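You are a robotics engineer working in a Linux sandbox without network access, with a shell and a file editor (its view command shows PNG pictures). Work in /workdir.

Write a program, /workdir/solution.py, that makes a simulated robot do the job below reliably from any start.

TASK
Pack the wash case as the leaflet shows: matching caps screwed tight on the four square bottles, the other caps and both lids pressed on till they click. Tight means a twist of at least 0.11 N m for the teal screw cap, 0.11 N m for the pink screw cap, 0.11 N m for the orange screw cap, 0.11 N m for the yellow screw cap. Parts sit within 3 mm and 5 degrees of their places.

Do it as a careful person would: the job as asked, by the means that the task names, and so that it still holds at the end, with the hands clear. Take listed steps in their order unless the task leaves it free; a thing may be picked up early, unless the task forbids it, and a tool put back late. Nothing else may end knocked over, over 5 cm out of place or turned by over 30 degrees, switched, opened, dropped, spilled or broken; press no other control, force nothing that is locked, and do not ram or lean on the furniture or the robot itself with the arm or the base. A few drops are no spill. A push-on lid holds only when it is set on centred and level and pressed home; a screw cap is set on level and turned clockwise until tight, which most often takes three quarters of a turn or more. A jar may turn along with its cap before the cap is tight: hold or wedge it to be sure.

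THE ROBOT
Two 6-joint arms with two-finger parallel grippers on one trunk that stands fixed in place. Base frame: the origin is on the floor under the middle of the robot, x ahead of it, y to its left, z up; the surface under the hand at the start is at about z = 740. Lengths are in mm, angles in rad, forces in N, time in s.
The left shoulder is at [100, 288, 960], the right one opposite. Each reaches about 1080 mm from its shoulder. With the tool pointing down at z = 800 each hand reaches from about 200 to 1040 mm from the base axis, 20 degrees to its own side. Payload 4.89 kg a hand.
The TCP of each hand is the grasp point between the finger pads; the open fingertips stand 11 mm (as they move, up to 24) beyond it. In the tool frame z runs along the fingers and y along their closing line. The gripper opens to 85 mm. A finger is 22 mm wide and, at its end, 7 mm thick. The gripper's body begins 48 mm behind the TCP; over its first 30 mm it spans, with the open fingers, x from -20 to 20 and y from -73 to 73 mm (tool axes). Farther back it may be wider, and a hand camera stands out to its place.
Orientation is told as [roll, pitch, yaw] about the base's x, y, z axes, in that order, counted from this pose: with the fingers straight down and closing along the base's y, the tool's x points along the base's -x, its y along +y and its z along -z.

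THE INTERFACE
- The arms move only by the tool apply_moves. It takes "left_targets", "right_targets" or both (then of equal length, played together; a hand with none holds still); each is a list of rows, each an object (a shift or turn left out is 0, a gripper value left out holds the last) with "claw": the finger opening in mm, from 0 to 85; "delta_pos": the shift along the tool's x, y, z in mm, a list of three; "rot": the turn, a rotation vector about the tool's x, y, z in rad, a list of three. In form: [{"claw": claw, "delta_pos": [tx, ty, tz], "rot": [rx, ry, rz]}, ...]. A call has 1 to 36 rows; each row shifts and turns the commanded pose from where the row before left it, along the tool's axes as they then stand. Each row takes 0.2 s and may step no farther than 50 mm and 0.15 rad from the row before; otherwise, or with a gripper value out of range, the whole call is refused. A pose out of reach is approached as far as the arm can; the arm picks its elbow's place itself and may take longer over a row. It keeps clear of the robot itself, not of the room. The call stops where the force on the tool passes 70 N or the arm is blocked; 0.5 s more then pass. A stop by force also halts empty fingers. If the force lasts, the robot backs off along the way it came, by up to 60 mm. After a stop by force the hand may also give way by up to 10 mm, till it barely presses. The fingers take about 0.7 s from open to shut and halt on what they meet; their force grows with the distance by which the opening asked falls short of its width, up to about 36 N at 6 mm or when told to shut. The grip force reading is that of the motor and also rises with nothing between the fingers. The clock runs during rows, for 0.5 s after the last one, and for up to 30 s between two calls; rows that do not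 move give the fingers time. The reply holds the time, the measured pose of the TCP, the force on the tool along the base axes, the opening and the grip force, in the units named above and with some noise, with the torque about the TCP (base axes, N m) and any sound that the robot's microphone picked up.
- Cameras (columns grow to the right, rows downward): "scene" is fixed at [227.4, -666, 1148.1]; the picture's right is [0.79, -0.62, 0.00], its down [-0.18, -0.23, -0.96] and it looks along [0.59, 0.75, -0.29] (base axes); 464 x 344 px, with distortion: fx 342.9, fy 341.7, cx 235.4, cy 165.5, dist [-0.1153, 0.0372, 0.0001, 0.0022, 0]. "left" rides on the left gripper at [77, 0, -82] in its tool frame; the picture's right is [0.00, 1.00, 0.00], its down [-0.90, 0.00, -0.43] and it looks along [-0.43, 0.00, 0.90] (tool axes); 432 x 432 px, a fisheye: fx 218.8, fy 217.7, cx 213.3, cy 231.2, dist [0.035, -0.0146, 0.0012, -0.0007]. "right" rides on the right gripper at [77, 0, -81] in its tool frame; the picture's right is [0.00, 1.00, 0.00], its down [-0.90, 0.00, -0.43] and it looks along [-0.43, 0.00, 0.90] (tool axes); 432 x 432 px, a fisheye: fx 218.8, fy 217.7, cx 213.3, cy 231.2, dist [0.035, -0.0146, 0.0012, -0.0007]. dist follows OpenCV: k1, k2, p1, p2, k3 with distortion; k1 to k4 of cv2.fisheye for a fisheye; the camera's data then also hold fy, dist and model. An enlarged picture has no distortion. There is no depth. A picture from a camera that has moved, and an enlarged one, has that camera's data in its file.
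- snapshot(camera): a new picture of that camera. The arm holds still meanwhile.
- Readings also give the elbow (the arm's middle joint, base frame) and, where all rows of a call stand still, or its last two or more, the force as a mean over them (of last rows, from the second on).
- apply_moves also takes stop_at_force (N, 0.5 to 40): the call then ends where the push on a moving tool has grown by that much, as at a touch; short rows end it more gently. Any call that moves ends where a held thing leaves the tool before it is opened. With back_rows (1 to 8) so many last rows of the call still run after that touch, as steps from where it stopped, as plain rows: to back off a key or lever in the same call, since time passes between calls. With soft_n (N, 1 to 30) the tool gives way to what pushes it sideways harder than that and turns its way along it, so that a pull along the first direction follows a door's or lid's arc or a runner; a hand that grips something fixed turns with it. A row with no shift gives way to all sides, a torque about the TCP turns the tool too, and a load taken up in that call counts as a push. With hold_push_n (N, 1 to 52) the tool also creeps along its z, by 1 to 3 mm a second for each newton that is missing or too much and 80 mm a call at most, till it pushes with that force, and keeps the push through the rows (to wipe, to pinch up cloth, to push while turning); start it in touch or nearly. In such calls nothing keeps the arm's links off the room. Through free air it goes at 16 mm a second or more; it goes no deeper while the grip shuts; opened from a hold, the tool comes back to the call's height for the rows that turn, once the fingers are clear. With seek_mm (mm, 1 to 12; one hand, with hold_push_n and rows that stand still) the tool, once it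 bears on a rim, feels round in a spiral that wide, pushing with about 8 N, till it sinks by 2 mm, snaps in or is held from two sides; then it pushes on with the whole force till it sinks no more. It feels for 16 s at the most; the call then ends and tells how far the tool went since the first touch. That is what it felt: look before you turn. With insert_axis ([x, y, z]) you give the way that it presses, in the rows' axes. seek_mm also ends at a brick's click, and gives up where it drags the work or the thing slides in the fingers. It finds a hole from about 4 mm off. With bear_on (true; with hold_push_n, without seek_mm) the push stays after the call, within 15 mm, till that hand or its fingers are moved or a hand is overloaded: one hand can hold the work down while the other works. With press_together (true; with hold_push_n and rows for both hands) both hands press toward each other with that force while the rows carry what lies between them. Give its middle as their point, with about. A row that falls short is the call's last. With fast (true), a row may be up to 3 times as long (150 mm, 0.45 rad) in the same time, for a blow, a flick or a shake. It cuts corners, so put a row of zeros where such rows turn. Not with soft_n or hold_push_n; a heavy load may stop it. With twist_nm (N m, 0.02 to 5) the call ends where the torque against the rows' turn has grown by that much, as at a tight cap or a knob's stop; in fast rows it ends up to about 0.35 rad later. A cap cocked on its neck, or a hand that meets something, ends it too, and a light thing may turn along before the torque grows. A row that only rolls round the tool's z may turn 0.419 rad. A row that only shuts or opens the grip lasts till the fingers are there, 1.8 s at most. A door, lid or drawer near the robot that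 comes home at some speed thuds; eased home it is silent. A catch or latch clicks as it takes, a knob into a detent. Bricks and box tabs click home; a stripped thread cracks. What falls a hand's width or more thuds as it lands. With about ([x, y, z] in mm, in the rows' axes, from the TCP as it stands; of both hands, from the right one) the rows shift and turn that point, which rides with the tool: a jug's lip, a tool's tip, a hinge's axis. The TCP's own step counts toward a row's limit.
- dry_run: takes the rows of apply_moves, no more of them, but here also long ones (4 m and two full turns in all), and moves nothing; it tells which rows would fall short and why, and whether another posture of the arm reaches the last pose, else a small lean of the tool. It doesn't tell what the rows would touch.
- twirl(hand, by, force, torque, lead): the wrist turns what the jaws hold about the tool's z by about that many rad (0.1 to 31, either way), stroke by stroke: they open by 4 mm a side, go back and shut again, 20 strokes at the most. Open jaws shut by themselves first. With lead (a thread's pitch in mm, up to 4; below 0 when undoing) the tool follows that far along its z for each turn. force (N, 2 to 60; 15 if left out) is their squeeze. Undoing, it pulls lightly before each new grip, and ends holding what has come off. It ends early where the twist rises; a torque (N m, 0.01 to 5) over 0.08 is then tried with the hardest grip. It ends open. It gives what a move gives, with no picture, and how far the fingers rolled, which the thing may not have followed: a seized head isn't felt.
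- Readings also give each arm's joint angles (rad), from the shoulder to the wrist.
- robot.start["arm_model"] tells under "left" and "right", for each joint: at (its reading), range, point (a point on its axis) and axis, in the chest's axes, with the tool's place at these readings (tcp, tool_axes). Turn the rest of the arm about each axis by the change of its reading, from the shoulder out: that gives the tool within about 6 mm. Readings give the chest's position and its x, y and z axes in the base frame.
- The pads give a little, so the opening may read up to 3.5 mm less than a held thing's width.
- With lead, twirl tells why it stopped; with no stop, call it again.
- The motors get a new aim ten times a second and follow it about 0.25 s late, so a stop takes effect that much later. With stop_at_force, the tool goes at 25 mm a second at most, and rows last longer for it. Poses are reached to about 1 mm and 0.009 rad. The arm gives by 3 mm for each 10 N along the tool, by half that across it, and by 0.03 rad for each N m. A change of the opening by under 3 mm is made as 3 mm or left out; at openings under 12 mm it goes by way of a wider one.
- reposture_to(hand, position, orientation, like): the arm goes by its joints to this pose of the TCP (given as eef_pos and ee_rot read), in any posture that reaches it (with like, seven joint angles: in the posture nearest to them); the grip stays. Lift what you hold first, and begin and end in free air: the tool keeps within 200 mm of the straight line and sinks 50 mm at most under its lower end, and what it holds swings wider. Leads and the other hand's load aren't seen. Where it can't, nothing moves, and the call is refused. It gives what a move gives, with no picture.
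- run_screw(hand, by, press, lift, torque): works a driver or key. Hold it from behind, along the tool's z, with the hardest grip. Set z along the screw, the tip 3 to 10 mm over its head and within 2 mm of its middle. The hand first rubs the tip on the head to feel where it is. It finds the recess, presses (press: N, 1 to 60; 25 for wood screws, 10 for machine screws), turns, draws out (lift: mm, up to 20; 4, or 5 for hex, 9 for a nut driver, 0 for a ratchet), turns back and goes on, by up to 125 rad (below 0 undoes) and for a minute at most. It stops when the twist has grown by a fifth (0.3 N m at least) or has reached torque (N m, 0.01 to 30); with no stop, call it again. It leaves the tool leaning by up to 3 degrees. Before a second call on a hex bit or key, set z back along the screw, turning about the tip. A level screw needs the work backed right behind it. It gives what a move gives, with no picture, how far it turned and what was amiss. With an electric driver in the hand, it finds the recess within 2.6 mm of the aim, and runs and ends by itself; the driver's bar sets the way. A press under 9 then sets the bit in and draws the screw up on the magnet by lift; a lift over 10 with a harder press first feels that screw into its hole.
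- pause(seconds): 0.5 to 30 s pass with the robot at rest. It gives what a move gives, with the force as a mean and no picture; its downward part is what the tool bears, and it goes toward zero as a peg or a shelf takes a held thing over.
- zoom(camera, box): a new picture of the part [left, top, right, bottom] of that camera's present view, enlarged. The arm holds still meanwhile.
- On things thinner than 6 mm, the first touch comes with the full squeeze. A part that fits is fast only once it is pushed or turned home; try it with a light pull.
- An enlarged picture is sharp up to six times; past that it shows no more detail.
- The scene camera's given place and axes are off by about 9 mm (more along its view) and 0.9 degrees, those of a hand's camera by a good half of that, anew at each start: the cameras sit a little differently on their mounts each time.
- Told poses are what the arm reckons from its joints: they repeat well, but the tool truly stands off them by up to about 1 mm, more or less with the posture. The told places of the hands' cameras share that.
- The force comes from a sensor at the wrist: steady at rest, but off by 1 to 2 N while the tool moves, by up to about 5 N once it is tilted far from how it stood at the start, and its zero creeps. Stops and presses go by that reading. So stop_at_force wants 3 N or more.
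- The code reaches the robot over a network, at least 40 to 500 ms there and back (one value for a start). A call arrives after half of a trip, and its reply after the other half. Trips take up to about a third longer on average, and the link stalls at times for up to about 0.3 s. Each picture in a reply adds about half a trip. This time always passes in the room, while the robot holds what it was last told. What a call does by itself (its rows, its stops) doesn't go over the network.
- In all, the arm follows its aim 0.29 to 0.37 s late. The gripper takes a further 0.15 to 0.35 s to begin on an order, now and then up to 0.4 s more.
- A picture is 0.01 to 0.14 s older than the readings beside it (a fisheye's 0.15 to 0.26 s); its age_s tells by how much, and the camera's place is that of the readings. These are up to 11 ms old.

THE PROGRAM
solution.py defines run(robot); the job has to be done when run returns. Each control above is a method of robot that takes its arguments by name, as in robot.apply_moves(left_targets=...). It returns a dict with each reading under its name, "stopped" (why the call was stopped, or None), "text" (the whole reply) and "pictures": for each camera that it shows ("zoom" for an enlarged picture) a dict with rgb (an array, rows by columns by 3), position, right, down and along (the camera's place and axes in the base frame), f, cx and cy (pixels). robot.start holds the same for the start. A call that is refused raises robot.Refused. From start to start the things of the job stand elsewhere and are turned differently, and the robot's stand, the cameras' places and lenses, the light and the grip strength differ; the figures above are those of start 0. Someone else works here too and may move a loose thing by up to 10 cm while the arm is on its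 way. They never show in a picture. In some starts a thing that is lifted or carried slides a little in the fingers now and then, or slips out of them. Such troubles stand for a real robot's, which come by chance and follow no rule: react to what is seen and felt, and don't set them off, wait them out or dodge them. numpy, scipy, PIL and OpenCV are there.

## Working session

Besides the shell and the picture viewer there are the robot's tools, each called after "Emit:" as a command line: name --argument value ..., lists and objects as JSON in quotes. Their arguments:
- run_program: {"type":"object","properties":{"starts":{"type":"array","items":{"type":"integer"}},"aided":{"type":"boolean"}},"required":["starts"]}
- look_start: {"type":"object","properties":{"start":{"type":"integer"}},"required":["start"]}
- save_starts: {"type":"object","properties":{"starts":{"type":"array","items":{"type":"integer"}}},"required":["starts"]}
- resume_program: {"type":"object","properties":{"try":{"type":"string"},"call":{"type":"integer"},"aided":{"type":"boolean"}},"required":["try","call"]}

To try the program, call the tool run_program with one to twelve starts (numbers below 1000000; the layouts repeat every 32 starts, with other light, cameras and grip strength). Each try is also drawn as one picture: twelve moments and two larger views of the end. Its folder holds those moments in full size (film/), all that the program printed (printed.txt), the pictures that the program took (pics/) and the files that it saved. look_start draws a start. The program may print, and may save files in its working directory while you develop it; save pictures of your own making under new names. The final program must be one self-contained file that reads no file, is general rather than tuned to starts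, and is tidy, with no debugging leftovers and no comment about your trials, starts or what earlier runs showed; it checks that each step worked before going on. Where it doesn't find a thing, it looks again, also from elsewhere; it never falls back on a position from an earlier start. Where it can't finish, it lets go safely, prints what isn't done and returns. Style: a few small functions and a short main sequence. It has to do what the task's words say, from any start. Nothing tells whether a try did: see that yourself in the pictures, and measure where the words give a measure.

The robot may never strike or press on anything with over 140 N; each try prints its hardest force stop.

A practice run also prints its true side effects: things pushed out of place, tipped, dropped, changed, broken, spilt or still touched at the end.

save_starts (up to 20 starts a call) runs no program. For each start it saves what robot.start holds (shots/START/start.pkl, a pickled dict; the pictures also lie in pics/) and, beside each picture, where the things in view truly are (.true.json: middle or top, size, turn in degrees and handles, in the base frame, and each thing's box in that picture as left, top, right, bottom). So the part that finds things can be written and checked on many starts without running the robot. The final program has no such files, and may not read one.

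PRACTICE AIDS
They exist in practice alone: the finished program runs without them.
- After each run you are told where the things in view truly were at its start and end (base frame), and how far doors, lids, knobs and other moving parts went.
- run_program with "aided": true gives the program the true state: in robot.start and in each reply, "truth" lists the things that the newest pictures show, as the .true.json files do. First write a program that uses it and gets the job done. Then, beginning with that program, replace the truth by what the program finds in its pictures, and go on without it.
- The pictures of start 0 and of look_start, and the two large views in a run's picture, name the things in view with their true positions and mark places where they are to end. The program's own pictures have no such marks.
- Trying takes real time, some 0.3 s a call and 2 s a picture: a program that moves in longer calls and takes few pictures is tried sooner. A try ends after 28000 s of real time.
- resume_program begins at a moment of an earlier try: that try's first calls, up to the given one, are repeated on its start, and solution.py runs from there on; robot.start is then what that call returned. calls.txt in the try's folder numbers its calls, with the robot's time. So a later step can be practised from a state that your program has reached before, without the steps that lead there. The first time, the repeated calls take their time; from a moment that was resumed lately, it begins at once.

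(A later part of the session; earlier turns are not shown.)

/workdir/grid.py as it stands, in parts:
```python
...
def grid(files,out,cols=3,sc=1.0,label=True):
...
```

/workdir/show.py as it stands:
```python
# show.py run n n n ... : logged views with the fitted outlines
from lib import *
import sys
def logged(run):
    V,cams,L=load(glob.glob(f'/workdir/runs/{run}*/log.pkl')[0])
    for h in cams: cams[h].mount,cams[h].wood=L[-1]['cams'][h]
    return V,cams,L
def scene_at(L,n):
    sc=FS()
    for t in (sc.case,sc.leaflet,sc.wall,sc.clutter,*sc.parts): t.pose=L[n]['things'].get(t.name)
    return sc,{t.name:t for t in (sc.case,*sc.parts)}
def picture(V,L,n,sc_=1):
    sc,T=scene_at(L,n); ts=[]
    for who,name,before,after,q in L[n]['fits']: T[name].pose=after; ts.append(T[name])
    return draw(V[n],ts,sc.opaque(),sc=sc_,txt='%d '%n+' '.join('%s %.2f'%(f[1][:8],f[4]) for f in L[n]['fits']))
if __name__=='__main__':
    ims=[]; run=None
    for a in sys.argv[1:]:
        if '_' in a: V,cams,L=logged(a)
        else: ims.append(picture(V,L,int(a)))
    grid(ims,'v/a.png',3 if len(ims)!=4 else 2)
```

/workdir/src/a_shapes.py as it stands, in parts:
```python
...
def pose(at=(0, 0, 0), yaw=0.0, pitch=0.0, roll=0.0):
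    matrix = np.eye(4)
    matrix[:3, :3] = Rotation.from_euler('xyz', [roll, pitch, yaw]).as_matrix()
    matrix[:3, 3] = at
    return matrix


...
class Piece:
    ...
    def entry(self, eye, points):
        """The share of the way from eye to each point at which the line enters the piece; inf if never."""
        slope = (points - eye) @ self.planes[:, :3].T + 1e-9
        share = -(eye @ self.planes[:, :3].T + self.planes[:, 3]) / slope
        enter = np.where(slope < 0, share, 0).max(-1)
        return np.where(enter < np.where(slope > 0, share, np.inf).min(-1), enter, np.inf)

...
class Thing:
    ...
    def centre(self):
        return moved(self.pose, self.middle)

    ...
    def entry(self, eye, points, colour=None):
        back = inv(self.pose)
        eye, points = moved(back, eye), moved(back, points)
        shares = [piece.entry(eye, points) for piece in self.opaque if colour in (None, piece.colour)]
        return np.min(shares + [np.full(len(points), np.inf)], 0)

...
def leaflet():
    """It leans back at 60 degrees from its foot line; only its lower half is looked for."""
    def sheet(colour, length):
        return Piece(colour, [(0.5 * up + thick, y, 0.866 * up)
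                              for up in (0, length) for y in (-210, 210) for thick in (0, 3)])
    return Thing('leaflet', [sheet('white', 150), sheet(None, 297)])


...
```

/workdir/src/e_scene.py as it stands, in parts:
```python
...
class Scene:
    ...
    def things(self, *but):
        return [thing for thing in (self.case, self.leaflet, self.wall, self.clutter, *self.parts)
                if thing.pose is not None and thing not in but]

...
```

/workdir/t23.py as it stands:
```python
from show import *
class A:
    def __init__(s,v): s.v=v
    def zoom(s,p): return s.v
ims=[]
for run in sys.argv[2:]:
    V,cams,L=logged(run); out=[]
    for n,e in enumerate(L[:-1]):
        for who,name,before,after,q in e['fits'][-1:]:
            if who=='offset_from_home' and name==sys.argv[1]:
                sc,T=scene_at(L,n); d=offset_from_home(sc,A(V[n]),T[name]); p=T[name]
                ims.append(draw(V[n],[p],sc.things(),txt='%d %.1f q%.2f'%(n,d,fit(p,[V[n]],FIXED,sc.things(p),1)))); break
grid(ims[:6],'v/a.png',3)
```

Emit:
run_program --starts '[103,104,107,108,109,110,111,112,113,114,115,116]'

```text
start 103: the program ran to its end; ended at 1055 s after 446 calls; force stops 0; side effects: none; picture: runs/018_start103/film.png
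truly, at the start (base frame, mm): wash case middle [658.0, 2.0, 754.0], turned -81.0 degrees; shampoo bottle middle [758.0, 388.0, 776.0], turned 58.0 degrees; conditioner bottle middle [428.0, 132.0, 776.0], turned 89.0 degrees; shower gel bottle middle [458.0, 245.0, 776.0], turned 69.0 degrees; lotion bottle middle [683.0, 433.0, 776.0], turned -74.0 degrees; spray bottle middle [512.0, 333.0, 777.0], turned 157.0 degrees; cream pot middle [778.0, 83.0, 762.0], turned 86.0 degrees; travel toothbrush middle [803.0, 332.0, 785.0], turned -119.0 degrees; lip balm middle [509.0, 110.0, 771.0], turned -139.0 degrees; soap case middle [993.0, 265.0, 769.0], turned 51.0 degrees; teal screw cap middle [605.0, 217.0, 749.0], turned -21.0 degrees; pink screw cap middle [528.0, -41.0, 749.0], turned -104.0 degrees; orange screw cap middle [828.0, -21.0, 749.0], turned -61.0 degrees; yellow screw cap middle [774.0, 7.0, 749.0], turned -164.0 degrees; purple spray cap middle [699.0, -175.0, 753.0], turned -99.0 degrees; white pot lid middle [803.0, -119.0, 747.0], turned 166.0 degrees
truly, at the end (base frame, mm): wash case middle [658.0, 2.0, 754.0], turned -81.0 degrees; shampoo bottle middle [674.0, 92.0, 782.0], turned 96.0 degrees; conditioner bottle middle [683.0, 35.0, 782.0], turned 6.0 degrees; shower gel bottle middle [691.0, -22.0, 782.0], turned 6.0 degrees; lotion bottle middle [700.0, -80.0, 782.0], turned 96.0 degrees; spray bottle middle [512.0, 333.0, 777.0], turned 157.0 degrees; cream pot middle [619.0, 38.0, 768.0], turned 64.0 degrees; travel toothbrush middle [627.0, -13.0, 791.0], turned -126.0 degrees; lip balm middle [509.0, 110.0, 771.0], turned -139.0 degrees; soap case middle [993.0, 265.0, 769.0], turned 51.0 degrees; teal screw cap middle [674.0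, 92.0, 815.0], turned -62.0 degrees; pink screw cap middle [683.0, 35.0, 815.0], turned -128.0 degrees; orange screw cap middle [691.0, -22.0, 815.0], turned -9.0 degrees; yellow screw cap middle [700.0, -80.0, 815.0], turned -143.0 degrees; purple spray cap middle [699.0, -175.0, 753.0], turned -99.0 degrees; white pot lid middle [803.0, -119.0, 747.0], turned 166.0 degrees
teal screw cap: it is not where it was seen
yellow screw cap: it does not get tight
cream pot: it does not sit in its place
cream pot: it is not to be seen
cream pot: it is not to be seen
cream pot: it is not to be seen
Not done: cream pot, spray bottle, soap case, lip balm, green tube cap, white pot lid, purple spray cap, clear lid

start 104: the program ran to its end; ended at 1324 s after 508 calls; force stops 0; side effects: none; picture: runs/018_start104/film.png
truly, at the start (base frame, mm): wash case middle [793.0, 88.0, 754.0], turned -96.0 degrees; shampoo bottle middle [795.0, 267.0, 776.0], turned -81.0 degrees; conditioner bottle middle [727.0, 382.0, 776.0], turned 88.0 degrees; shower gel bottle middle [660.0, 443.0, 776.0], turned 7.0 degrees; lotion bottle middle [569.0, 367.0, 776.0], turned -12.0 degrees; spray bottle middle [857.0, 264.0, 777.0], turned -124.0 degrees; cream pot middle [996.0, 311.0, 762.0], turned -163.0 degrees; travel toothbrush middle [987.0, 415.0, 785.0], turned -96.0 degrees; lip balm middle [841.0, 389.0, 771.0], turned -119.0 degrees; soap case middle [506.0, 241.0, 769.0], turned 95.0 degrees; teal screw cap middle [721.0, 328.0, 749.0], turned -16.0 degrees; pink screw cap middle [632.0, 149.0, 749.0], turned -50.0 degrees; orange screw cap middle [619.0, 28.0, 749.0], turned -69.0 degrees; yellow screw cap middle [905.0, 449.0, 749.0], turned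 -141.0 degrees; purple spray cap middle [935.0, 210.0, 753.0], turned -45.0 degrees; white pot lid middle [921.0, -33.0, 747.0], turned -62.0 degrees
truly, at the end (base frame, mm): wash case middle [789.0, 87.0, 754.0], turned -97.0 degrees; shampoo bottle middle [829.0, 170.0, 782.0], turned -98.0 degrees; conditioner bottle middle [822.0, 113.0, 782.0], turned -9.0 degrees; shower gel bottle middle [816.0, 55.0, 782.0], turned -99.0 degrees; lotion bottle middle [809.0, -3.0, 782.0], turned -99.0 degrees; spray bottle middle [769.0, 188.0, 783.0], turned -159.0 degrees; cream pot middle [762.0, 133.0, 768.0], turned -167.0 degrees; travel toothbrush middle [756.0, 80.0, 791.0], turned -57.0 degrees; lip balm middle [751.0, 39.0, 777.0], turned -79.0 degrees; soap case middle [747.0, -5.0, 775.0], turned 84.0 degrees; teal screw cap middle [829.0, 170.0, 815.0], turned -21.0 degrees; pink screw cap middle [822.0, 113.0, 815.0], turned -99.0 degrees; orange screw cap middle [816.0, 55.0, 815.0], turned -49.0 degrees; yellow screw cap middle [809.0, -3.0, 815.0], turned -165.0 degrees; purple spray cap middle [769.0, 188.0, 813.0], turned -96.0 degrees; white pot lid middle [762.0, 133.0, 790.0], turned 55.0 degrees
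The wash case is packed.

start 107: the program ran to its end; ended at 1213 s after 447 calls; force stops 0; side effects: none; picture: runs/018_start107/film.png
truly, at the start (base frame, mm): wash case middle [602.0, -9.0, 754.0], turned 173.0 degrees; shampoo bottle middle [689.0, 528.0, 776.0], turned -18.0 degrees; conditioner bottle middle [537.0, 340.0, 776.0], turned 118.0 degrees; shower gel bottle middle [666.0, 266.0, 776.0], turned -109.0 degrees; lotion bottle middle [792.0, 117.0, 776.0], turned 163.0 degrees; spray bottle middle [715.0, 423.0, 777.0], turned 147.0 degrees; cream pot middle [684.0, 190.0, 762.0], turned 147.0 degrees; travel toothbrush middle [778.0, 300.0, 785.0], turned -93.0 degrees; lip balm middle [776.0, 214.0, 771.0], turned 43.0 degrees; soap case middle [546.0, 261.0, 769.0], turned -161.0 degrees; teal screw cap middle [888.0, -54.0, 749.0], turned 30.0 degrees; pink screw cap middle [786.0, 456.0, 749.0], turned -138.0 degrees; orange screw cap middle [654.0, 120.0, 749.0], turned -156.0 degrees; yellow screw cap middle [830.0, 202.0, 749.0], turned 142.0 degrees; purple spray cap middle [900.0, 244.0, 753.0], turned 63.0 degrees; white pot lid middle [790.0, 12.0, 747.0], turned 8.0 degrees
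truly, at the end (base frame, mm): wash case middle [602.0, -9.0, 754.0], turned 172.0 degrees; shampoo bottle middle [684.0, -51.0, 782.0], turned -10.0 degrees; conditioner bottle middle [626.0, -43.0, 782.0], turned 80.0 degrees; shower gel bottle middle [569.0, -35.0, 782.0], turned -100.0 degrees; lotion bottle middle [512.0, -27.0, 782.0], turned 170.0 degrees; spray bottle middle [715.0, 423.0, 777.0], turned 147.0 degrees; cream pot middle [648.0, 16.0, 768.0], turned 109.0 degrees; travel toothbrush middle [596.0, 23.0, 791.0], turned -176.0 degrees; lip balm middle [776.0, 214.0, 771.0], turned 43.0 degrees; soap case middle [546.0, 261.0, 769.0], turned -161.0 degrees; teal screw cap middle [684.0, -51.0, 815.0], turned -109.0 degrees; pink screw cap middle [626.0, -43.0, 815.0], turned -177.0 degrees; orange screw cap middle [569.0, -35.0, 815.0], turned -165.0 degrees; yellow screw cap middle [512.0, -27.0, 815.0], turned 104.0 degrees; purple spray cap middle [900.0, 244.0, 753.0], turned 63.0 degrees; white pot lid middle [790.0, 12.0, 747.0], turned 8.0 degrees
cream pot: it does not sit in its place
cream pot: it is not to be seen
cream pot: it is not to be seen
cream pot: it is not to be seen
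cream pot: it is not to be seen
cream pot: it is not to be seen
Not done: cream pot, spray bottle, soap case, lip balm, green tube cap, white pot lid, purple spray cap, clear lid

start 108: the program ran to its end; ended at 1606 s after 642 calls; force stops 0; side effects: none; picture: runs/018_start108/film.png
truly, at the start (base frame, mm): wash case middle [615.0, -44.0, 754.0], turned 71.0 degrees; shampoo bottle middle [829.0, 412.0, 776.0], turned -85.0 degrees; conditioner bottle middle [737.0, 455.0, 776.0], turned 141.0 degrees; shower gel bottle middle [695.0, 325.0, 776.0], turned -68.0 degrees; lotion bottle middle [855.0, 192.0, 776.0], turned -171.0 degrees; spray bottle middle [993.0, 297.0, 777.0], turned 113.0 degrees; cream pot middle [943.0, 220.0, 762.0], turned 62.0 degrees; travel toothbrush middle [881.0, 278.0, 785.0], turned -81.0 degrees; lip balm middle [851.0, -38.0, 771.0], turned -175.0 degrees; soap case middle [669.0, 265.0, 769.0], turned 179.0 degrees; teal screw cap middle [912.0, -118.0, 749.0], turned -71.0 degrees; pink screw cap middle [968.0, 384.0, 749.0], turned -136.0 degrees; orange screw cap middle [748.0, 162.0, 749.0], turned 169.0 degrees; yellow screw cap middle [832.0, 34.0, 749.0], turned 124.0 degrees; purple spray cap middle [861.0, 93.0, 753.0], turned 150.0 degrees; white pot lid middle [775.0, 20.0, 747.0], turned -86.0 degrees
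truly, at the end (base frame, mm): wash case middle [615.0, -44.0, 754.0], turned 71.0 degrees; shampoo bottle middle [558.0, -116.0, 782.0], turned -22.0 degrees; conditioner bottle middle [577.0, -61.0, 782.0], turned -112.0 degrees; shower gel bottle middle [596.0, -7.0, 782.0], turned 158.0 degrees; lotion bottle middle [616.0, 48.0, 782.0], turned 68.0 degrees; spray bottle middle [613.0, -148.0, 783.0], turned -28.0 degrees; cream pot middle [632.0, -94.0, 768.0], turned 169.0 degrees; travel toothbrush middle [648.0, -45.0, 791.0], turned -112.0 degrees; lip balm middle [662.0, -5.0, 777.0], turned -150.0 degrees; soap case middle [678.0, 37.0, 775.0], turned 71.0 degrees; teal screw cap middle [558.0, -116.0, 815.0], turned 117.0 degrees; pink screw cap middle [577.0, -61.0, 815.0], turned 129.0 degrees; orange screw cap middle [596.0, -7.0, 815.0], turned 107.0 degrees; yellow screw cap middle [616.0, 48.0, 815.0], turned 76.0 degrees; purple spray cap middle [613.0, -148.0, 813.0], turned 86.0 degrees; white pot lid middle [632.0, -94.0, 790.0], turned -156.0 degrees
shower gel bottle: the part slipped out of the fingers
cream pot: the part slipped out of the fingers
white pot lid: it does not click
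The wash case is packed.

start 109: the program ran to its end; ended at 1074 s after 434 calls; force stops 0; side effects: none; picture: runs/018_start109/film.png
truly, at the start (base frame, mm): wash case middle [718.0, 104.0, 754.0], turned -91.0 degrees; shampoo bottle middle [776.0, 498.0, 776.0], turned 21.0 degrees; conditioner bottle middle [613.0, 385.0, 776.0], turned -88.0 degrees; shower gel bottle middle [896.0, 461.0, 776.0], turned 151.0 degrees; lotion bottle middle [849.0, 326.0, 776.0], turned -7.0 degrees; spray bottle middle [841.0, 143.0, 777.0], turned -171.0 degrees; cream pot middle [549.0, 308.0, 762.0], turned 94.0 degrees; travel toothbrush middle [838.0, 412.0, 785.0], turned -77.0 degrees; lip balm middle [899.0, 145.0, 771.0], turned -150.0 degrees; soap case middle [693.0, 486.0, 769.0], turned 132.0 degrees; teal screw cap middle [540.0, 87.0, 749.0], turned -112.0 degrees; pink screw cap middle [761.0, 307.0, 749.0], turned -56.0 degrees; orange screw cap middle [620.0, -80.0, 749.0], turned 131.0 degrees; yellow screw cap middle [714.0, 316.0, 749.0], turned -93.0 degrees; purple spray cap middle [886.0, 90.0, 753.0], turned 121.0 degrees; white pot lid middle [899.0, -33.0, 747.0], turned 16.0 degrees
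truly, at the end (base frame, mm): wash case middle [718.0, 104.0, 754.0], turned -91.0 degrees; shampoo bottle middle [749.0, 191.0, 782.0], turned -4.0 degrees; conditioner bottle middle [748.0, 133.0, 782.0], turned 176.0 degrees; shower gel bottle middle [747.0, 75.0, 782.0], turned -4.0 degrees; lotion bottle middle [746.0, 17.0, 782.0], turned 176.0 degrees; spray bottle middle [841.0, 143.0, 777.0], turned -171.0 degrees; cream pot middle [686.0, 146.0, 768.0], turned 49.0 degrees; travel toothbrush middle [685.0, 95.0, 791.0], turned -109.0 degrees; lip balm middle [899.0, 145.0, 771.0], turned -150.0 degrees; soap case middle [693.0, 486.0, 769.0], turned 132.0 degrees; teal screw cap middle [749.0, 191.0, 815.0], turned -91.0 degrees; pink screw cap middle [748.0, 133.0, 815.0], turned -112.0 degrees; orange screw cap middle [747.0, 75.0, 815.0], turned -1.0 degrees; yellow screw cap middle [746.0, 17.0, 815.0], turned -155.0 degrees; purple spray cap middle [886.0, 90.0, 753.0], turned 121.0 degrees; white pot lid middle [899.0, -33.0, 747.0], turned 16.0 degrees
pink screw cap: it is not where it was seen
cream pot: it does not sit in its place
cream pot: it is not to be seen
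cream pot: it is not to be seen
cream pot: it is not to be seen
cream pot: it is not to be seen
Not done: cream pot, spray bottle, soap case, lip balm, green tube cap, white pot lid, purple spray cap, clear lid

start 110: the program ran to its end; ended at 1214 s after 495 calls; force stops 0; side effects: none; picture: runs/018_start110/film.png
truly, at the start (base frame, mm): wash case middle [665.0, -10.0, 754.0], turned -90.0 degrees; shampoo bottle middle [918.0, 245.0, 776.0], turned 155.0 degrees; conditioner bottle middle [922.0, 310.0, 776.0], turned 58.0 degrees; shower gel bottle middle [675.0, 279.0, 776.0], turned -87.0 degrees; lotion bottle middle [532.0, 105.0, 776.0], turned 79.0 degrees; spray bottle middle [416.0, 147.0, 777.0], turned -138.0 degrees; cream pot middle [590.0, 281.0, 762.0], turned 172.0 degrees; travel toothbrush middle [767.0, 335.0, 785.0], turned -93.0 degrees; lip balm middle [780.0, 136.0, 771.0], turned -54.0 degrees; soap case middle [677.0, 385.0, 769.0], turned -10.0 degrees; teal screw cap middle [571.0, 205.0, 749.0], turned 159.0 degrees; pink screw cap middle [640.0, 191.0, 749.0], turned 44.0 degrees; orange screw cap middle [770.0, -9.0, 749.0], turned -23.0 degrees; yellow screw cap middle [833.0, 257.0, 749.0], turned 53.0 degrees; purple spray cap middle [819.0, -102.0, 753.0], turned 68.0 degrees; white pot lid middle [712.0, 196.0, 747.0], turned 149.0 degrees
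truly, at the end (base frame, mm): wash case middle [665.0, -11.0, 754.0], turned -90.0 degrees; shampoo bottle middle [695.0, 76.0, 782.0], turned 88.0 degrees; conditioner bottle middle [695.0, 18.0, 782.0], turned -2.0 degrees; shower gel bottle middle [695.0, -40.0, 782.0], turned 178.0 degrees; lotion bottle middle [695.0, -98.0, 782.0], turned -2.0 degrees; spray bottle middle [632.0, 86.0, 783.0], turned -170.0 degrees; cream pot middle [634.0, 30.0, 768.0], turned -140.0 degrees; travel toothbrush middle [634.0, -20.0, 791.0], turned 162.0 degrees; lip balm middle [634.0, -63.0, 777.0], turned -158.0 degrees; soap case middle [634.0, -108.0, 775.0], turned -90.0 degrees; teal screw cap middle [695.0, 76.0, 815.0], turned 166.0 degrees; pink screw cap middle [695.0, 18.0, 815.0], turned -1.0 degrees; orange screw cap middle [695.0, -40.0, 815.0], turned -71.0 degrees; yellow screw cap middle [695.0, -98.0, 815.0], turned -7.0 degrees; purple spray cap middle [632.0, 86.0, 813.0], turned 106.0 degrees; white pot lid middle [634.0, 30.0, 790.0], turned 104.0 degrees
teal screw cap: it is not where it was seen
The wash case is packed.

start 111: the program ran to its end; ended at 1229 s after 490 calls; force stops 0; side effects: none; picture: runs/018_start111/film.png
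truly, at the start (base frame, mm): wash case middle [695.0, -52.0, 754.0], turned -96.0 degrees; shampoo bottle middle [879.0, 247.0, 776.0], turned -122.0 degrees; conditioner bottle middle [897.0, 434.0, 776.0], turned 101.0 degrees; shower gel bottle middle [825.0, -56.0, 776.0], turned -134.0 degrees; lotion bottle middle [671.0, 195.0, 776.0], turned 124.0 degrees; spray bottle middle [942.0, 245.0, 777.0], turned 61.0 degrees; cream pot middle [743.0, 210.0, 762.0], turned 149.0 degrees; travel toothbrush middle [800.0, 231.0, 785.0], turned -109.0 degrees; lip balm middle [963.0, 151.0, 771.0], turned -77.0 degrees; soap case middle [811.0, 333.0, 769.0], turned -140.0 degrees; teal screw cap middle [908.0, -181.0, 749.0], turned -6.0 degrees; pink screw cap middle [647.0, 279.0, 749.0], turned -161.0 degrees; orange screw cap middle [863.0, 188.0, 749.0], turned -113.0 degrees; yellow screw cap middle [903.0, -89.0, 749.0], turned 130.0 degrees; purple spray cap middle [825.0, -161.0, 753.0], turned 47.0 degrees; white pot lid middle [903.0, 54.0, 747.0], turned 129.0 degrees
truly, at the end (base frame, mm): wash case middle [696.0, -51.0, 754.0], turned -99.0 degrees; shampoo bottle middle [739.0, 31.0, 782.0], turned -100.0 degrees; conditioner bottle middle [730.0, -27.0, 782.0], turned -101.0 degrees; shower gel bottle middle [721.0, -84.0, 782.0], turned -101.0 degrees; lotion bottle middle [712.0, -142.0, 782.0], turned 169.0 degrees; spray bottle middle [679.0, 51.0, 783.0], turned 7.0 degrees; cream pot middle [670.0, -5.0, 768.0], turned 4.0 degrees; travel toothbrush middle [662.0, -55.0, 791.0], turned -132.0 degrees; lip balm middle [656.0, -97.0, 777.0], turned 20.0 degrees; soap case middle [649.0, -142.0, 775.0], turned -99.0 degrees; teal screw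 cap middle [739.0, 31.0, 815.0], turned 89.0 degrees; pink screw cap middle [730.0, -27.0, 815.0], turned 133.0 degrees; orange screw cap middle [721.0, -84.0, 815.0], turned 178.0 degrees; yellow screw cap middle [712.0, -142.0, 815.0], turned -31.0 degrees; purple spray cap middle [679.0, 51.0, 813.0], turned 84.0 degrees; white pot lid middle [670.0, -5.0, 790.0], turned -90.0 degrees
The wash case is packed.

start 112: the program ran to its end; ended at 1519 s after 632 calls; force stops 0; side effects: none; picture: runs/018_start112/film.png
truly, at the start (base frame, mm): wash case middle [592.0, 20.0, 754.0], turned -18.0 degrees; shampoo bottle middle [635.0, 431.0, 776.0], turned -47.0 degrees; conditioner bottle middle [702.0, 320.0, 776.0], turned 53.0 degrees; shower gel bottle middle [471.0, 208.0, 776.0], turned 92.0 degrees; lotion bottle middle [740.0, 427.0, 776.0], turned -161.0 degrees; spray bottle middle [538.0, 158.0, 777.0], turned -94.0 degrees; cream pot middle [670.0, 170.0, 762.0], turned 5.0 degrees; travel toothbrush middle [743.0, 375.0, 785.0], turned -110.0 degrees; lip balm middle [684.0, 228.0, 771.0], turned 39.0 degrees; soap case middle [804.0, 394.0, 769.0], turned 35.0 degrees; teal screw cap middle [696.0, -116.0, 749.0], turned 66.0 degrees; pink screw cap middle [994.0, 288.0, 749.0], turned 57.0 degrees; orange screw cap middle [895.0, -6.0, 749.0], turned 129.0 degrees; yellow screw cap middle [833.0, -99.0, 749.0], turned -145.0 degrees; purple spray cap middle [804.0, -16.0, 753.0], turned -97.0 degrees; white pot lid middle [879.0, 140.0, 747.0], turned 164.0 degrees
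truly, at the end (base frame, mm): wash case middle [592.0, 20.0, 754.0], turned -18.0 degrees; shampoo bottle middle [519.0, 75.0, 782.0], turned -21.0 degrees; conditioner bottle middle [574.0, 57.0, 782.0], turned -21.0 degrees; shower gel bottle middle [629.0, 39.0, 782.0], turned 69.0 degrees; lotion bottle middle [684.0, 21.0, 782.0], turned -111.0 degrees; spray bottle middle [489.0, 20.0, 783.0], turned -112.0 degrees; cream pot middle [542.0, 3.0, 768.0], turned -88.0 degrees; travel toothbrush middle [591.0, -14.0, 791.0], turned 145.0 degrees; lip balm middle [631.0, -27.0, 777.0], turned 6.0 degrees; soap case middle [674.0, -41.0, 775.0], turned 162.0 degrees; teal screw cap middle [519.0, 75.0, 815.0], turned 0.0 degrees; pink screw cap middle [574.0, 57.0, 815.0], turned -139.0 degrees; orange screw cap middle [629.0, 39.0, 815.0], turned -69.0 degrees; yellow screw cap middle [684.0, 21.0, 815.0], turned -148.0 degrees; purple spray cap middle [489.0, 20.0, 813.0], turned -99.0 degrees; white pot lid middle [542.0, 3.0, 790.0], turned -170.0 degrees
cream pot: it does not sit in its place
cream pot: it is not where it was seen
cream pot: it is not where it was seen
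cream pot: it does not sit in its place
The wash case is packed.

start 113: the program ran to its end; ended at 1149 s after 474 calls; force stops 0; side effects: none; picture: runs/018_start113/film.png
truly, at the start (base frame, mm): wash case middle [566.0, -56.0, 754.0], turned -81.0 degrees; shampoo bottle middle [680.0, 157.0, 776.0], turned 151.0 degrees; conditioner bottle middle [690.0, 448.0, 776.0], turned -76.0 degrees; shower gel bottle middle [700.0, 334.0, 776.0], turned -159.0 degrees; lotion bottle middle [889.0, 182.0, 776.0], turned 73.0 degrees; spray bottle middle [771.0, 354.0, 777.0], turned 7.0 degrees; cream pot middle [796.0, 37.0, 762.0], turned -143.0 degrees; travel toothbrush middle [872.0, 340.0, 785.0], turned -107.0 degrees; lip balm middle [464.0, 347.0, 771.0], turned -96.0 degrees; soap case middle [858.0, -163.0, 769.0], turned 28.0 degrees; teal screw cap middle [862.0, 34.0, 749.0], turned -33.0 degrees; pink screw cap middle [700.0, 77.0, 749.0], turned -66.0 degrees; orange screw cap middle [796.0, -62.0, 749.0], turned -85.0 degrees; yellow screw cap middle [702.0, -187.0, 749.0], turned -96.0 degrees; purple spray cap middle [748.0, -46.0, 753.0], turned -89.0 degrees; white pot lid middle [829.0, 147.0, 747.0], turned -3.0 degrees
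truly, at the end (base frame, mm): wash case middle [565.0, -56.0, 754.0], turned -81.0 degrees; shampoo bottle middle [581.0, 34.0, 782.0], turned -173.0 degrees; conditioner bottle middle [590.0, -23.0, 782.0], turned -83.0 degrees; shower gel bottle middle [599.0, -80.0, 782.0], turned 97.0 degrees; lotion bottle middle [607.0, -138.0, 782.0], turned 7.0 degrees; spray bottle middle [519.0, 36.0, 783.0], turned -30.0 degrees; cream pot middle [528.0, -20.0, 768.0], turned -164.0 degrees; travel toothbrush middle [535.0, -70.0, 791.0], turned -114.0 degrees; lip balm middle [541.0, -112.0, 777.0], turned -42.0 degrees; soap case middle [548.0, -156.0, 775.0], turned 99.0 degrees; teal screw cap middle [581.0, 34.0, 815.0], turned -66.0 degrees; pink screw cap middle [590.0, -23.0, 815.0], turned -104.0 degrees; orange screw cap middle [599.0, -80.0, 815.0], turned -15.0 degrees; yellow screw cap middle [607.0, -138.0, 815.0], turned -89.0 degrees; purple spray cap middle [519.0, 36.0, 813.0], turned -126.0 degrees; white pot lid middle [528.0, -20.0, 790.0], turned -39.0 degrees
The wash case is packed.

start 114: the program ran to its end; ended at 602 s after 297 calls; force stops 0; side effects: none; picture: runs/018_start114/film.png
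truly, at the start (base frame, mm): wash case middle [765.0, 40.0, 754.0], turned -90.0 degrees; shampoo bottle middle [692.0, 247.0, 776.0], turned 89.0 degrees; conditioner bottle middle [667.0, 348.0, 776.0], turned 43.0 degrees; shower gel bottle middle [548.0, 146.0, 776.0], turned 65.0 degrees; lotion bottle middle [788.0, 236.0, 776.0], turned -90.0 degrees; spray bottle middle [946.0, 197.0, 777.0], turned 98.0 degrees; cream pot middle [803.0, 469.0, 762.0], turned -37.0 degrees; travel toothbrush middle [846.0, 268.0, 785.0], turned -61.0 degrees; lip balm middle [858.0, 372.0, 771.0], turned 179.0 degrees; soap case middle [752.0, 310.0, 769.0], turned -2.0 degrees; teal screw cap middle [859.0, -153.0, 749.0], turned -164.0 degrees; pink screw cap middle [918.0, 89.0, 749.0], turned -47.0 degrees; orange screw cap middle [895.0, 26.0, 749.0], turned 26.0 degrees; yellow screw cap middle [923.0, -62.0, 749.0], turned 61.0 degrees; purple spray cap middle [918.0, -118.0, 753.0], turned -98.0 degrees; white pot lid middle [611.0, -2.0, 747.0], turned 104.0 degrees
truly, at the end (base frame, mm): wash case middle [765.0, 40.0, 754.0], turned -90.0 degrees; shampoo bottle middle [796.0, 127.0, 782.0], turned 90.0 degrees; conditioner bottle middle [796.0, 69.0, 782.0], turned -90.0 degrees; shower gel bottle middle [796.0, 11.0, 782.0], turned 0.0 degrees; lotion bottle middle [796.0, -47.0, 782.0], turned -180.0 degrees; spray bottle middle [946.0, 197.0, 777.0], turned 98.0 degrees; cream pot middle [803.0, 469.0, 762.0], turned -37.0 degrees; travel toothbrush middle [846.0, 268.0, 785.0], turned -61.0 degrees; lip balm middle [858.0, 372.0, 771.0], turned 179.0 degrees; soap case middle [752.0, 310.0, 769.0], turned -2.0 degrees; teal screw cap middle [859.0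, -153.0, 749.0], turned -164.0 degrees; pink screw cap middle [918.0, 89.0, 749.0], turned -47.0 degrees; yellow screw cap middle [923.0, -62.0, 749.0], turned 61.0 degrees; purple spray cap middle [918.0, -118.0, 753.0], turned -98.0 degrees; white pot lid middle [611.0, -2.0, 747.0], turned 104.0 degrees; green toothbrush cap middle [866.0, 209.0, 751.0], turned 175.0 degrees
teal screw cap: it is not where it was seen
teal screw cap: it is not where it was seen
teal screw cap: it is not where it was seen
teal screw cap: it is not where it was seen
teal screw cap: it is not where it was seen
teal screw cap: it is not where it was seen
Not done: teal screw cap, pink screw cap, orange screw cap, yellow screw cap, toothbrush, cream pot, spray bottle, soap case, lip balm, green tube cap, white pot lid, purple spray cap, clear lid

start 115: the program ran to its end; ended at 1416 s after 619 calls; force stops 0; side effects: none; picture: runs/018_start115/film.png
truly, at the start (base frame, mm): wash case middle [627.0, -56.0, 754.0], turned -92.0 degrees; shampoo bottle middle [734.0, 266.0, 776.0], turned -156.0 degrees; conditioner bottle middle [649.0, 290.0, 776.0], turned -81.0 degrees; shower gel bottle middle [517.0, 409.0, 776.0], turned -38.0 degrees; lotion bottle middle [758.0, 118.0, 776.0], turned -174.0 degrees; spray bottle middle [902.0, 279.0, 777.0], turned -115.0 degrees; cream pot middle [739.0, 200.0, 762.0], turned -154.0 degrees; travel toothbrush middle [682.0, 342.0, 785.0], turned -106.0 degrees; lip balm middle [602.0, 249.0, 771.0], turned -111.0 degrees; soap case middle [441.0, 114.0, 769.0], turned 47.0 degrees; teal screw cap middle [760.0, -8.0, 749.0], turned 54.0 degrees; pink screw cap middle [784.0, 406.0, 749.0], turned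 -35.0 degrees; orange screw cap middle [770.0, -123.0, 749.0], turned 102.0 degrees; yellow screw cap middle [818.0, 262.0, 749.0], turned -146.0 degrees; purple spray cap middle [851.0, -6.0, 753.0], turned -84.0 degrees; white pot lid middle [807.0, 174.0, 747.0], turned 94.0 degrees
truly, at the end (base frame, mm): wash case middle [626.0, -56.0, 754.0], turned -91.0 degrees; shampoo bottle middle [657.0, 30.0, 782.0], turned -94.0 degrees; conditioner bottle middle [656.0, -28.0, 782.0], turned 176.0 degrees; shower gel bottle middle [655.0, -86.0, 782.0], turned -94.0 degrees; lotion bottle middle [654.0, -144.0, 782.0], turned 86.0 degrees; spray bottle middle [596.0, 42.0, 783.0], turned -163.0 degrees; cream pot middle [594.0, -14.0, 768.0], turned -109.0 degrees; travel toothbrush middle [594.0, -66.0, 791.0], turned -122.0 degrees; lip balm middle [592.0, -108.0, 777.0], turned -37.0 degrees; soap case middle [592.0, -153.0, 775.0], turned 89.0 degrees; teal screw cap middle [657.0, 30.0, 815.0], turned 95.0 degrees; pink screw cap middle [656.0, -28.0, 815.0], turned -53.0 degrees; orange screw cap middle [655.0, -86.0, 815.0], turned 143.0 degrees; yellow screw cap middle [654.0, -144.0, 815.0], turned 150.0 degrees; purple spray cap middle [596.0, 42.0, 813.0], turned -43.0 degrees; white pot lid middle [594.0, -14.0, 790.0], turned -135.0 degrees
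cream pot: it does not sit in its place
white pot lid: it does not sit in its place
white pot lid: it does not sit in its place
The wash case is packed.

start 116: the program ran to its end; ended at 1160 s after 494 calls; force stops 0; side effects: none; picture: runs/018_start116/film.png
truly, at the start (base frame, mm): wash case middle [682.0, 32.0, 754.0], turned -85.0 degrees; shampoo bottle middle [476.0, 274.0, 776.0], turned -19.0 degrees; conditioner bottle middle [695.0, 302.0, 776.0], turned -176.0 degrees; shower gel bottle middle [833.0, 215.0, 776.0], turned -94.0 degrees; lotion bottle middle [569.0, 209.0, 776.0], turned -17.0 degrees; spray bottle middle [633.0, 331.0, 777.0], turned 162.0 degrees; cream pot middle [903.0, 368.0, 762.0], turned -62.0 degrees; travel toothbrush middle [770.0, 393.0, 785.0], turned -106.0 degrees; lip balm middle [653.0, 256.0, 771.0], turned -145.0 degrees; soap case middle [711.0, 227.0, 769.0], turned 108.0 degrees; teal screw cap middle [796.0, -47.0, 749.0], turned 34.0 degrees; pink screw cap middle [696.0, 524.0, 749.0], turned -177.0 degrees; orange screw cap middle [841.0, -242.0, 749.0], turned -85.0 degrees; yellow screw cap middle [797.0, 56.0, 749.0], turned -74.0 degrees; purple spray cap middle [559.0, 36.0, 753.0], turned 43.0 degrees; white pot lid middle [834.0, 298.0, 747.0], turned 147.0 degrees
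truly, at the end (base frame, mm): wash case middle [682.0, 33.0, 754.0], turned -84.0 degrees; shampoo bottle middle [703.0, 122.0, 782.0], turned 3.0 degrees; conditioner bottle middle [709.0, 64.0, 782.0], turned 93.0 degrees; shower gel bottle middle [714.0, 7.0, 782.0], turned -177.0 degrees; lotion bottle middle [720.0, -51.0, 782.0], turned -87.0 degrees; spray bottle middle [640.0, 127.0, 783.0], turned 124.0 degrees; cream pot middle [646.0, 72.0, 768.0], turned -99.0 degrees; travel toothbrush middle [651.0, 19.0, 791.0], turned -129.0 degrees; lip balm middle [656.0, -22.0, 777.0], turned 100.0 degrees; soap case middle [659.0, -67.0, 775.0], turned 96.0 degrees; teal screw cap middle [703.0, 122.0, 815.0], turned 58.0 degrees; pink screw cap middle [709.0, 64.0, 815.0], turned 172.0 degrees; orange screw cap middle [714.0, 7.0, 815.0], turned -111.0 degrees; yellow screw cap middle [720.0, -51.0, 815.0], turned -112.0 degrees; purple spray cap middle [640.0, 127.0, 813.0], turned 78.0 degrees; white pot lid middle [646.0, 72.0, 790.0], turned 93.0 degrees
The wash case is packed.
```

```bash
cd /workdir; python3 t23.py "cream pot" 018_start103 018_start107 018_start109 018_start112 018_start115 018_start110; grep -h "offset_from_home \(cream\|white\)" runs/018_*/log.txt | grep -o "home [a-z]* \|q=[0-9.]*" | tr -d '\n' | sed 's/home /\n/g' | paste - - | awk '{printf "%s %s %s; ",$1,$2,$4}'; echo; grep -E "teal|TROUBLE" runs/018_start114/log.txt | grep -v found | cut -c1-150 | head -24
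```

```text
cream q=0.35 ; cream q=0.36 q=0.31; cream q=0.29 q=0.30; cream q=0.26 q=0.31; cream q=0.30 q=0.47; cream q=0.28 q=0.58; white q=0.58 q=0.37; cream q=0.39 q=0.32; cream q=0.32 q=0.31; cream q=0.30 q=0.32; cream q=0.32 q=0.30; cream q=0.30 q=0.31; cream q=0.31 q=0.10; cream q=0.12 q=0.43; cream q=0.44 q=0.60; white q=0.60 q=0.67; white q=0.66 q=0.36; cream q=0.37 q=0.33; cream q=0.34 q=0.35; cream q=0.35 q=0.33; cream q=0.34 q=0.32; cream q=0.34 q=0.40; cream q=0.40 q=0.51; white q=0.53 q=0.39; cream q=0.40 q=0.47; white q=0.48 q=0.29; cream q=0.29 q=0.44; cream q=0.44 q=0.43; cream q=0.43 q=0.44; cream q=0.44 q=0.37; cream q=0.38 q=0.45; cream q=0.44 q=0.37; cream q=0.42 q=0.57; white q=0.59 q=0.40; cream q=0.42 q=0.48; white q=0.48 q=0.32; cream q=0.33 q=0.46; cream q=0.46 q=0.44; cream q=0.46 q=0.36; white q=0.36 q=0.56; white q=0.55 q=0.40; white q=0.40 q=0.56; white q=0.55 q=0.40; white q=0.40 q=0.44; cream q=0.44 q=0.56; white q=0.56 ; 
 282 == pack teal screw cap
 282  - choose_grip teal screw cap
 289    FIT look_at teal screw cap #46 q=0.70 d [-0.65  1.31  0.  ] deg [ 0. -0. -0.] at [ 858.4 -154.   748.9]
 293    FIT look_at teal screw cap #47 q=0.00 d [0. 0. 0.] deg [0. 0. 0.] at [ 858.4 -154.   748.9]
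 293 !! TROUBLE teal screw cap it is not where it was seen
 324 == pack teal screw cap
 324  - find_open_end teal screw cap
 331    FIT look_at teal screw cap #58 q=0.93 d [0.14 1.37 0.  ] deg [-0.  0.  0.] at [ 858.8 -153.9  748.9]
 331  - choose_grip teal screw cap
 336    FIT look_at teal screw cap #59 q=0.71 d [-0.39 -0.27  0.  ] deg [ 0. -0. -0.] at [ 858.5 -154.2  748.9]
 341    FIT look_at teal screw cap #60 q=0.00 d [0. 0. 0.] deg [0. 0. 0.] at [ 858.5 -154.2  748.9]
 341 !! TROUBLE teal screw cap it is not where it was seen
 373 == pack teal screw cap
 373  - find_open_end teal screw cap
 380    FIT look_at teal screw cap #71 q=1.00 d [-0.37  1.6   0.  ] deg [-0.  0.  0.] at [ 858.8 -154.2  748.9]
 380  - choose_grip teal screw cap
 385    FIT look_at teal screw cap #72 q=0.69 d [-0.15  0.02  0.  ] deg [ 0. -0. -0.] at [ 858.7 -154.2  748.9]
 390    FIT look_at teal screw cap #73 q=0.00 d [0. 0. 0.] deg [0. 0. 0.] at [ 858.7 -154.2  748.9]
 390 !! TROUBLE teal screw cap it is not where it was seen
 423 == pack teal screw cap
 423  - find_open_end teal screw cap
 431    FIT look_at teal screw cap #84 q=1.00 d [-0.34  1.36  0.  ] deg [-0.  0.  0.] at [ 858.8 -154.2  748.9]
 431  - choose_grip teal screw cap
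 436    FIT look_at teal screw cap #85 q=0.71 d [-0.57 -0.18  0.  ] deg [ 0. -0.  0.] at [ 858.2 -154.3  748.9]
```

View /workdir/v/a.png

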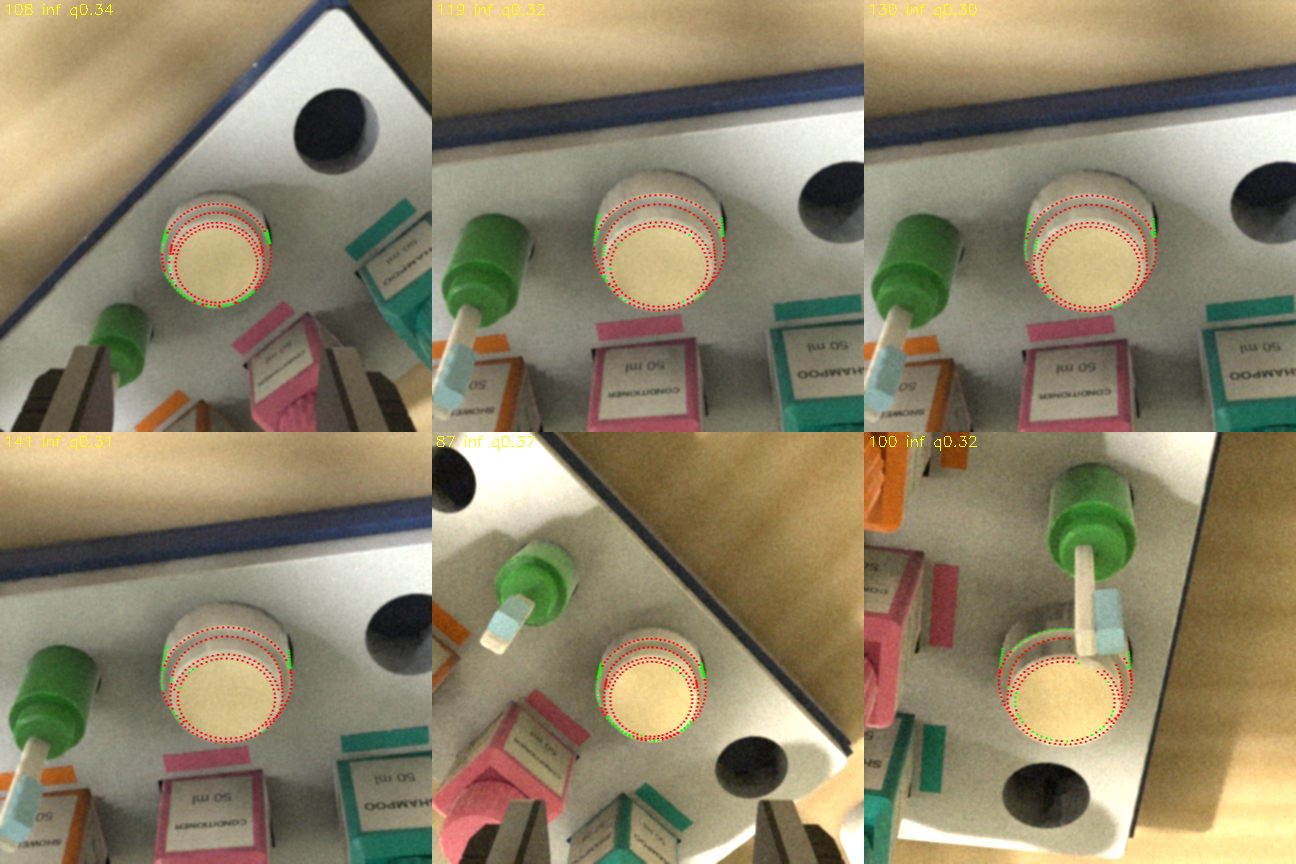

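```bash
cd /workdir; python3 - <<'E'
from show import *
V,cams,L=logged('018_start114'); sc,T=scene_at(L,47); p=T['teal screw cap']
print(V[47].eye, V[47].gripper.pose[:3,3], sc.leaflet.pose[:3,3], [(t.name,np.isfinite(t.entry(V[47].eye,p.centre[None]))[0] and t.entry(V[47].eye,p.centre[None]).round(2)) for t in sc.things(p)+[V[47].gripper] if t.entry(V[47].eye,p.centre[None])[0]<1.05])
ims=[picture(V,L,46),picture(V,L,47)]
V,cams,L=logged('018_start108')
for name in 'shower gel bottle','cream pot':
    n=[n for n,e in enumerate(L[:-1]) for f in e['fits'] if f[0]=='look_at' and f[1]==name]; print(n); ims+=[picture(V,L,n[2])]
n=[n for n,e in enumerate(L[:-1]) for f in e['fits'] if f[0] in('look_in_hand','offset_from_home') and f[1]=='white pot lid']; print(n); ims+=[picture(V,L,n[3]),picture(V,L,n[4])]
grid(ims,'v/a.png',3)
E
grep -B7 -A0 "TROUBLE" runs/018_start108/log.txt | cut -c1-190; grep -A9 "TROUBLE white" runs/018_start108/log.txt | tail -4 | cut -c1-170;
```

```text
[ 853.085 -233.285  864.974] [ 859.145 -155.243  790.138] [984.  80. 740.] []
[34, 35, 48, 49]
[98, 99, 112, 113]
[154, 154, 155, 155, 166, 166, 170, 170]
 189 == pack shower gel bottle
 189  - choose_grip shower gel bottle
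 189    grip left [ 0.   0.  55.6] fingers [ 0.  0. -1.] yaw [ 0.36 -0.    0.  ]
 192    FIT look_at shower gel bottle #34 q=0.86 d [0.82 0.   0.03] deg [ 0.   -0.02  1.72] at [695.8 323.7 776.1]
 196    FIT look_at shower gel bottle #35 q=0.89 d [-0.    0.13  0.03] deg [ 0.   -0.01  0.02] at [695.8 323.8 776.2]
 202    FIT look_at_grip shower gel bottle #36 q=0.80 d [-0.09 -1.24 -0.03] deg [-0.   -0.01  0.01] at [696.3 322.5 776.1]
 205    set_in>move t=216.4 l [695.8 322.9 916.1] w 0.0 F [-0.1 -0.2 -0.2] Mz 0.0 | stopped in row 7 (left hand): the held thing left the tool; the commanded pose is now the measured one
 205 !! TROUBLE shower gel bottle the part slipped out of the fingers
--
1084 == pack cream pot
1084  - choose_grip cream pot
1084    grip left [-2.93  1.69 49.14] fingers [ 0.22 -0.13 -0.97] yaw [ 2.62  0.26 -0.  ]
1089    FIT look_at cream pot #98 q=0.63 d [-0.83 -0.25  0.01] deg [ 0. -0. -0.] at [943.1 218.6 761.8]
1093    FIT look_at cream pot #99 q=0.74 d [-0.05  0.08  0.07] deg [-0.02 -0.    0.  ] at [943.1 218.6 761.8]
1099    FIT look_at_grip cream pot #100 q=0.69 d [0.27 0.86 0.02] deg [ 0.01  0.01 -0.01] at [942.4 218.  761.8]
1102    set_in>move t=984.5 l [939.8 220.5 908.8] w 0.0 F [-0.7 -0.5  0.1] Mz 0.02 | heard: thud stopped in row 8 (left hand): the held thing left the tool; the commanded pose is now the mea
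1102 !! TROUBLE cream pot the part slipped out of the fingers
--
1547    sink>feel t=1394.1 l [632.4 -97.5 810.7] w 39.1 F [-0.8 -0.1 -0.9] Mz 0.02 | stopped in row 6 (left hand): the force on the tool changed by as much as was asked; the commanded pose n
1551    _run_code>press t=1396.6 l [632.5 -96.4 807. ] w 39.1 F [-4.1  0.3 11.8] Mz 0.0 | 
1557    _run_code>press t=1399.1 l [632.4 -96.7 804.1] w 39.1 F [-6.1  1.4 18.8] Mz 0.01 | 
1562    _run_code>press t=1401.5 l [632.4 -97.5 790.6] w 38.8 F [-7.2 -0.6 21.6] Mz 0.03 | 
1574    _run_code>press t=1404.1 l [632.5 -97.4 790.5] w 38.8 F [-11.4   3.   39.8] Mz -0.01 | 
1586    _run_code>press t=1406.6 l [632.6 -97.4 790.5] w 38.8 F [-13.8   4.9  49.7] Mz 0.05 | 
1597    _run_code>press t=1409.1 l [632.7 -96.8 790.6] w 38.8 F [-1.9 -0.9  3.7] Mz 0.01 | 
1597 !! TROUBLE white pot lid it does not click
1632 == pack white pot lid
1632  - lies_at_home white pot lid
1639    FIT look_at_case wash case #166 q=0.83 d [-0.23  0.86  0.  ] deg [-0.    0.    0.05] at [614.9 -44.  753.9]
1639    FIT offset_from_home white pot lid #166 q=0.60 d [ 1.45 -0.26  0.05] deg [ 0.  0. -0.] at [632.7 -94.5 789.5]
```

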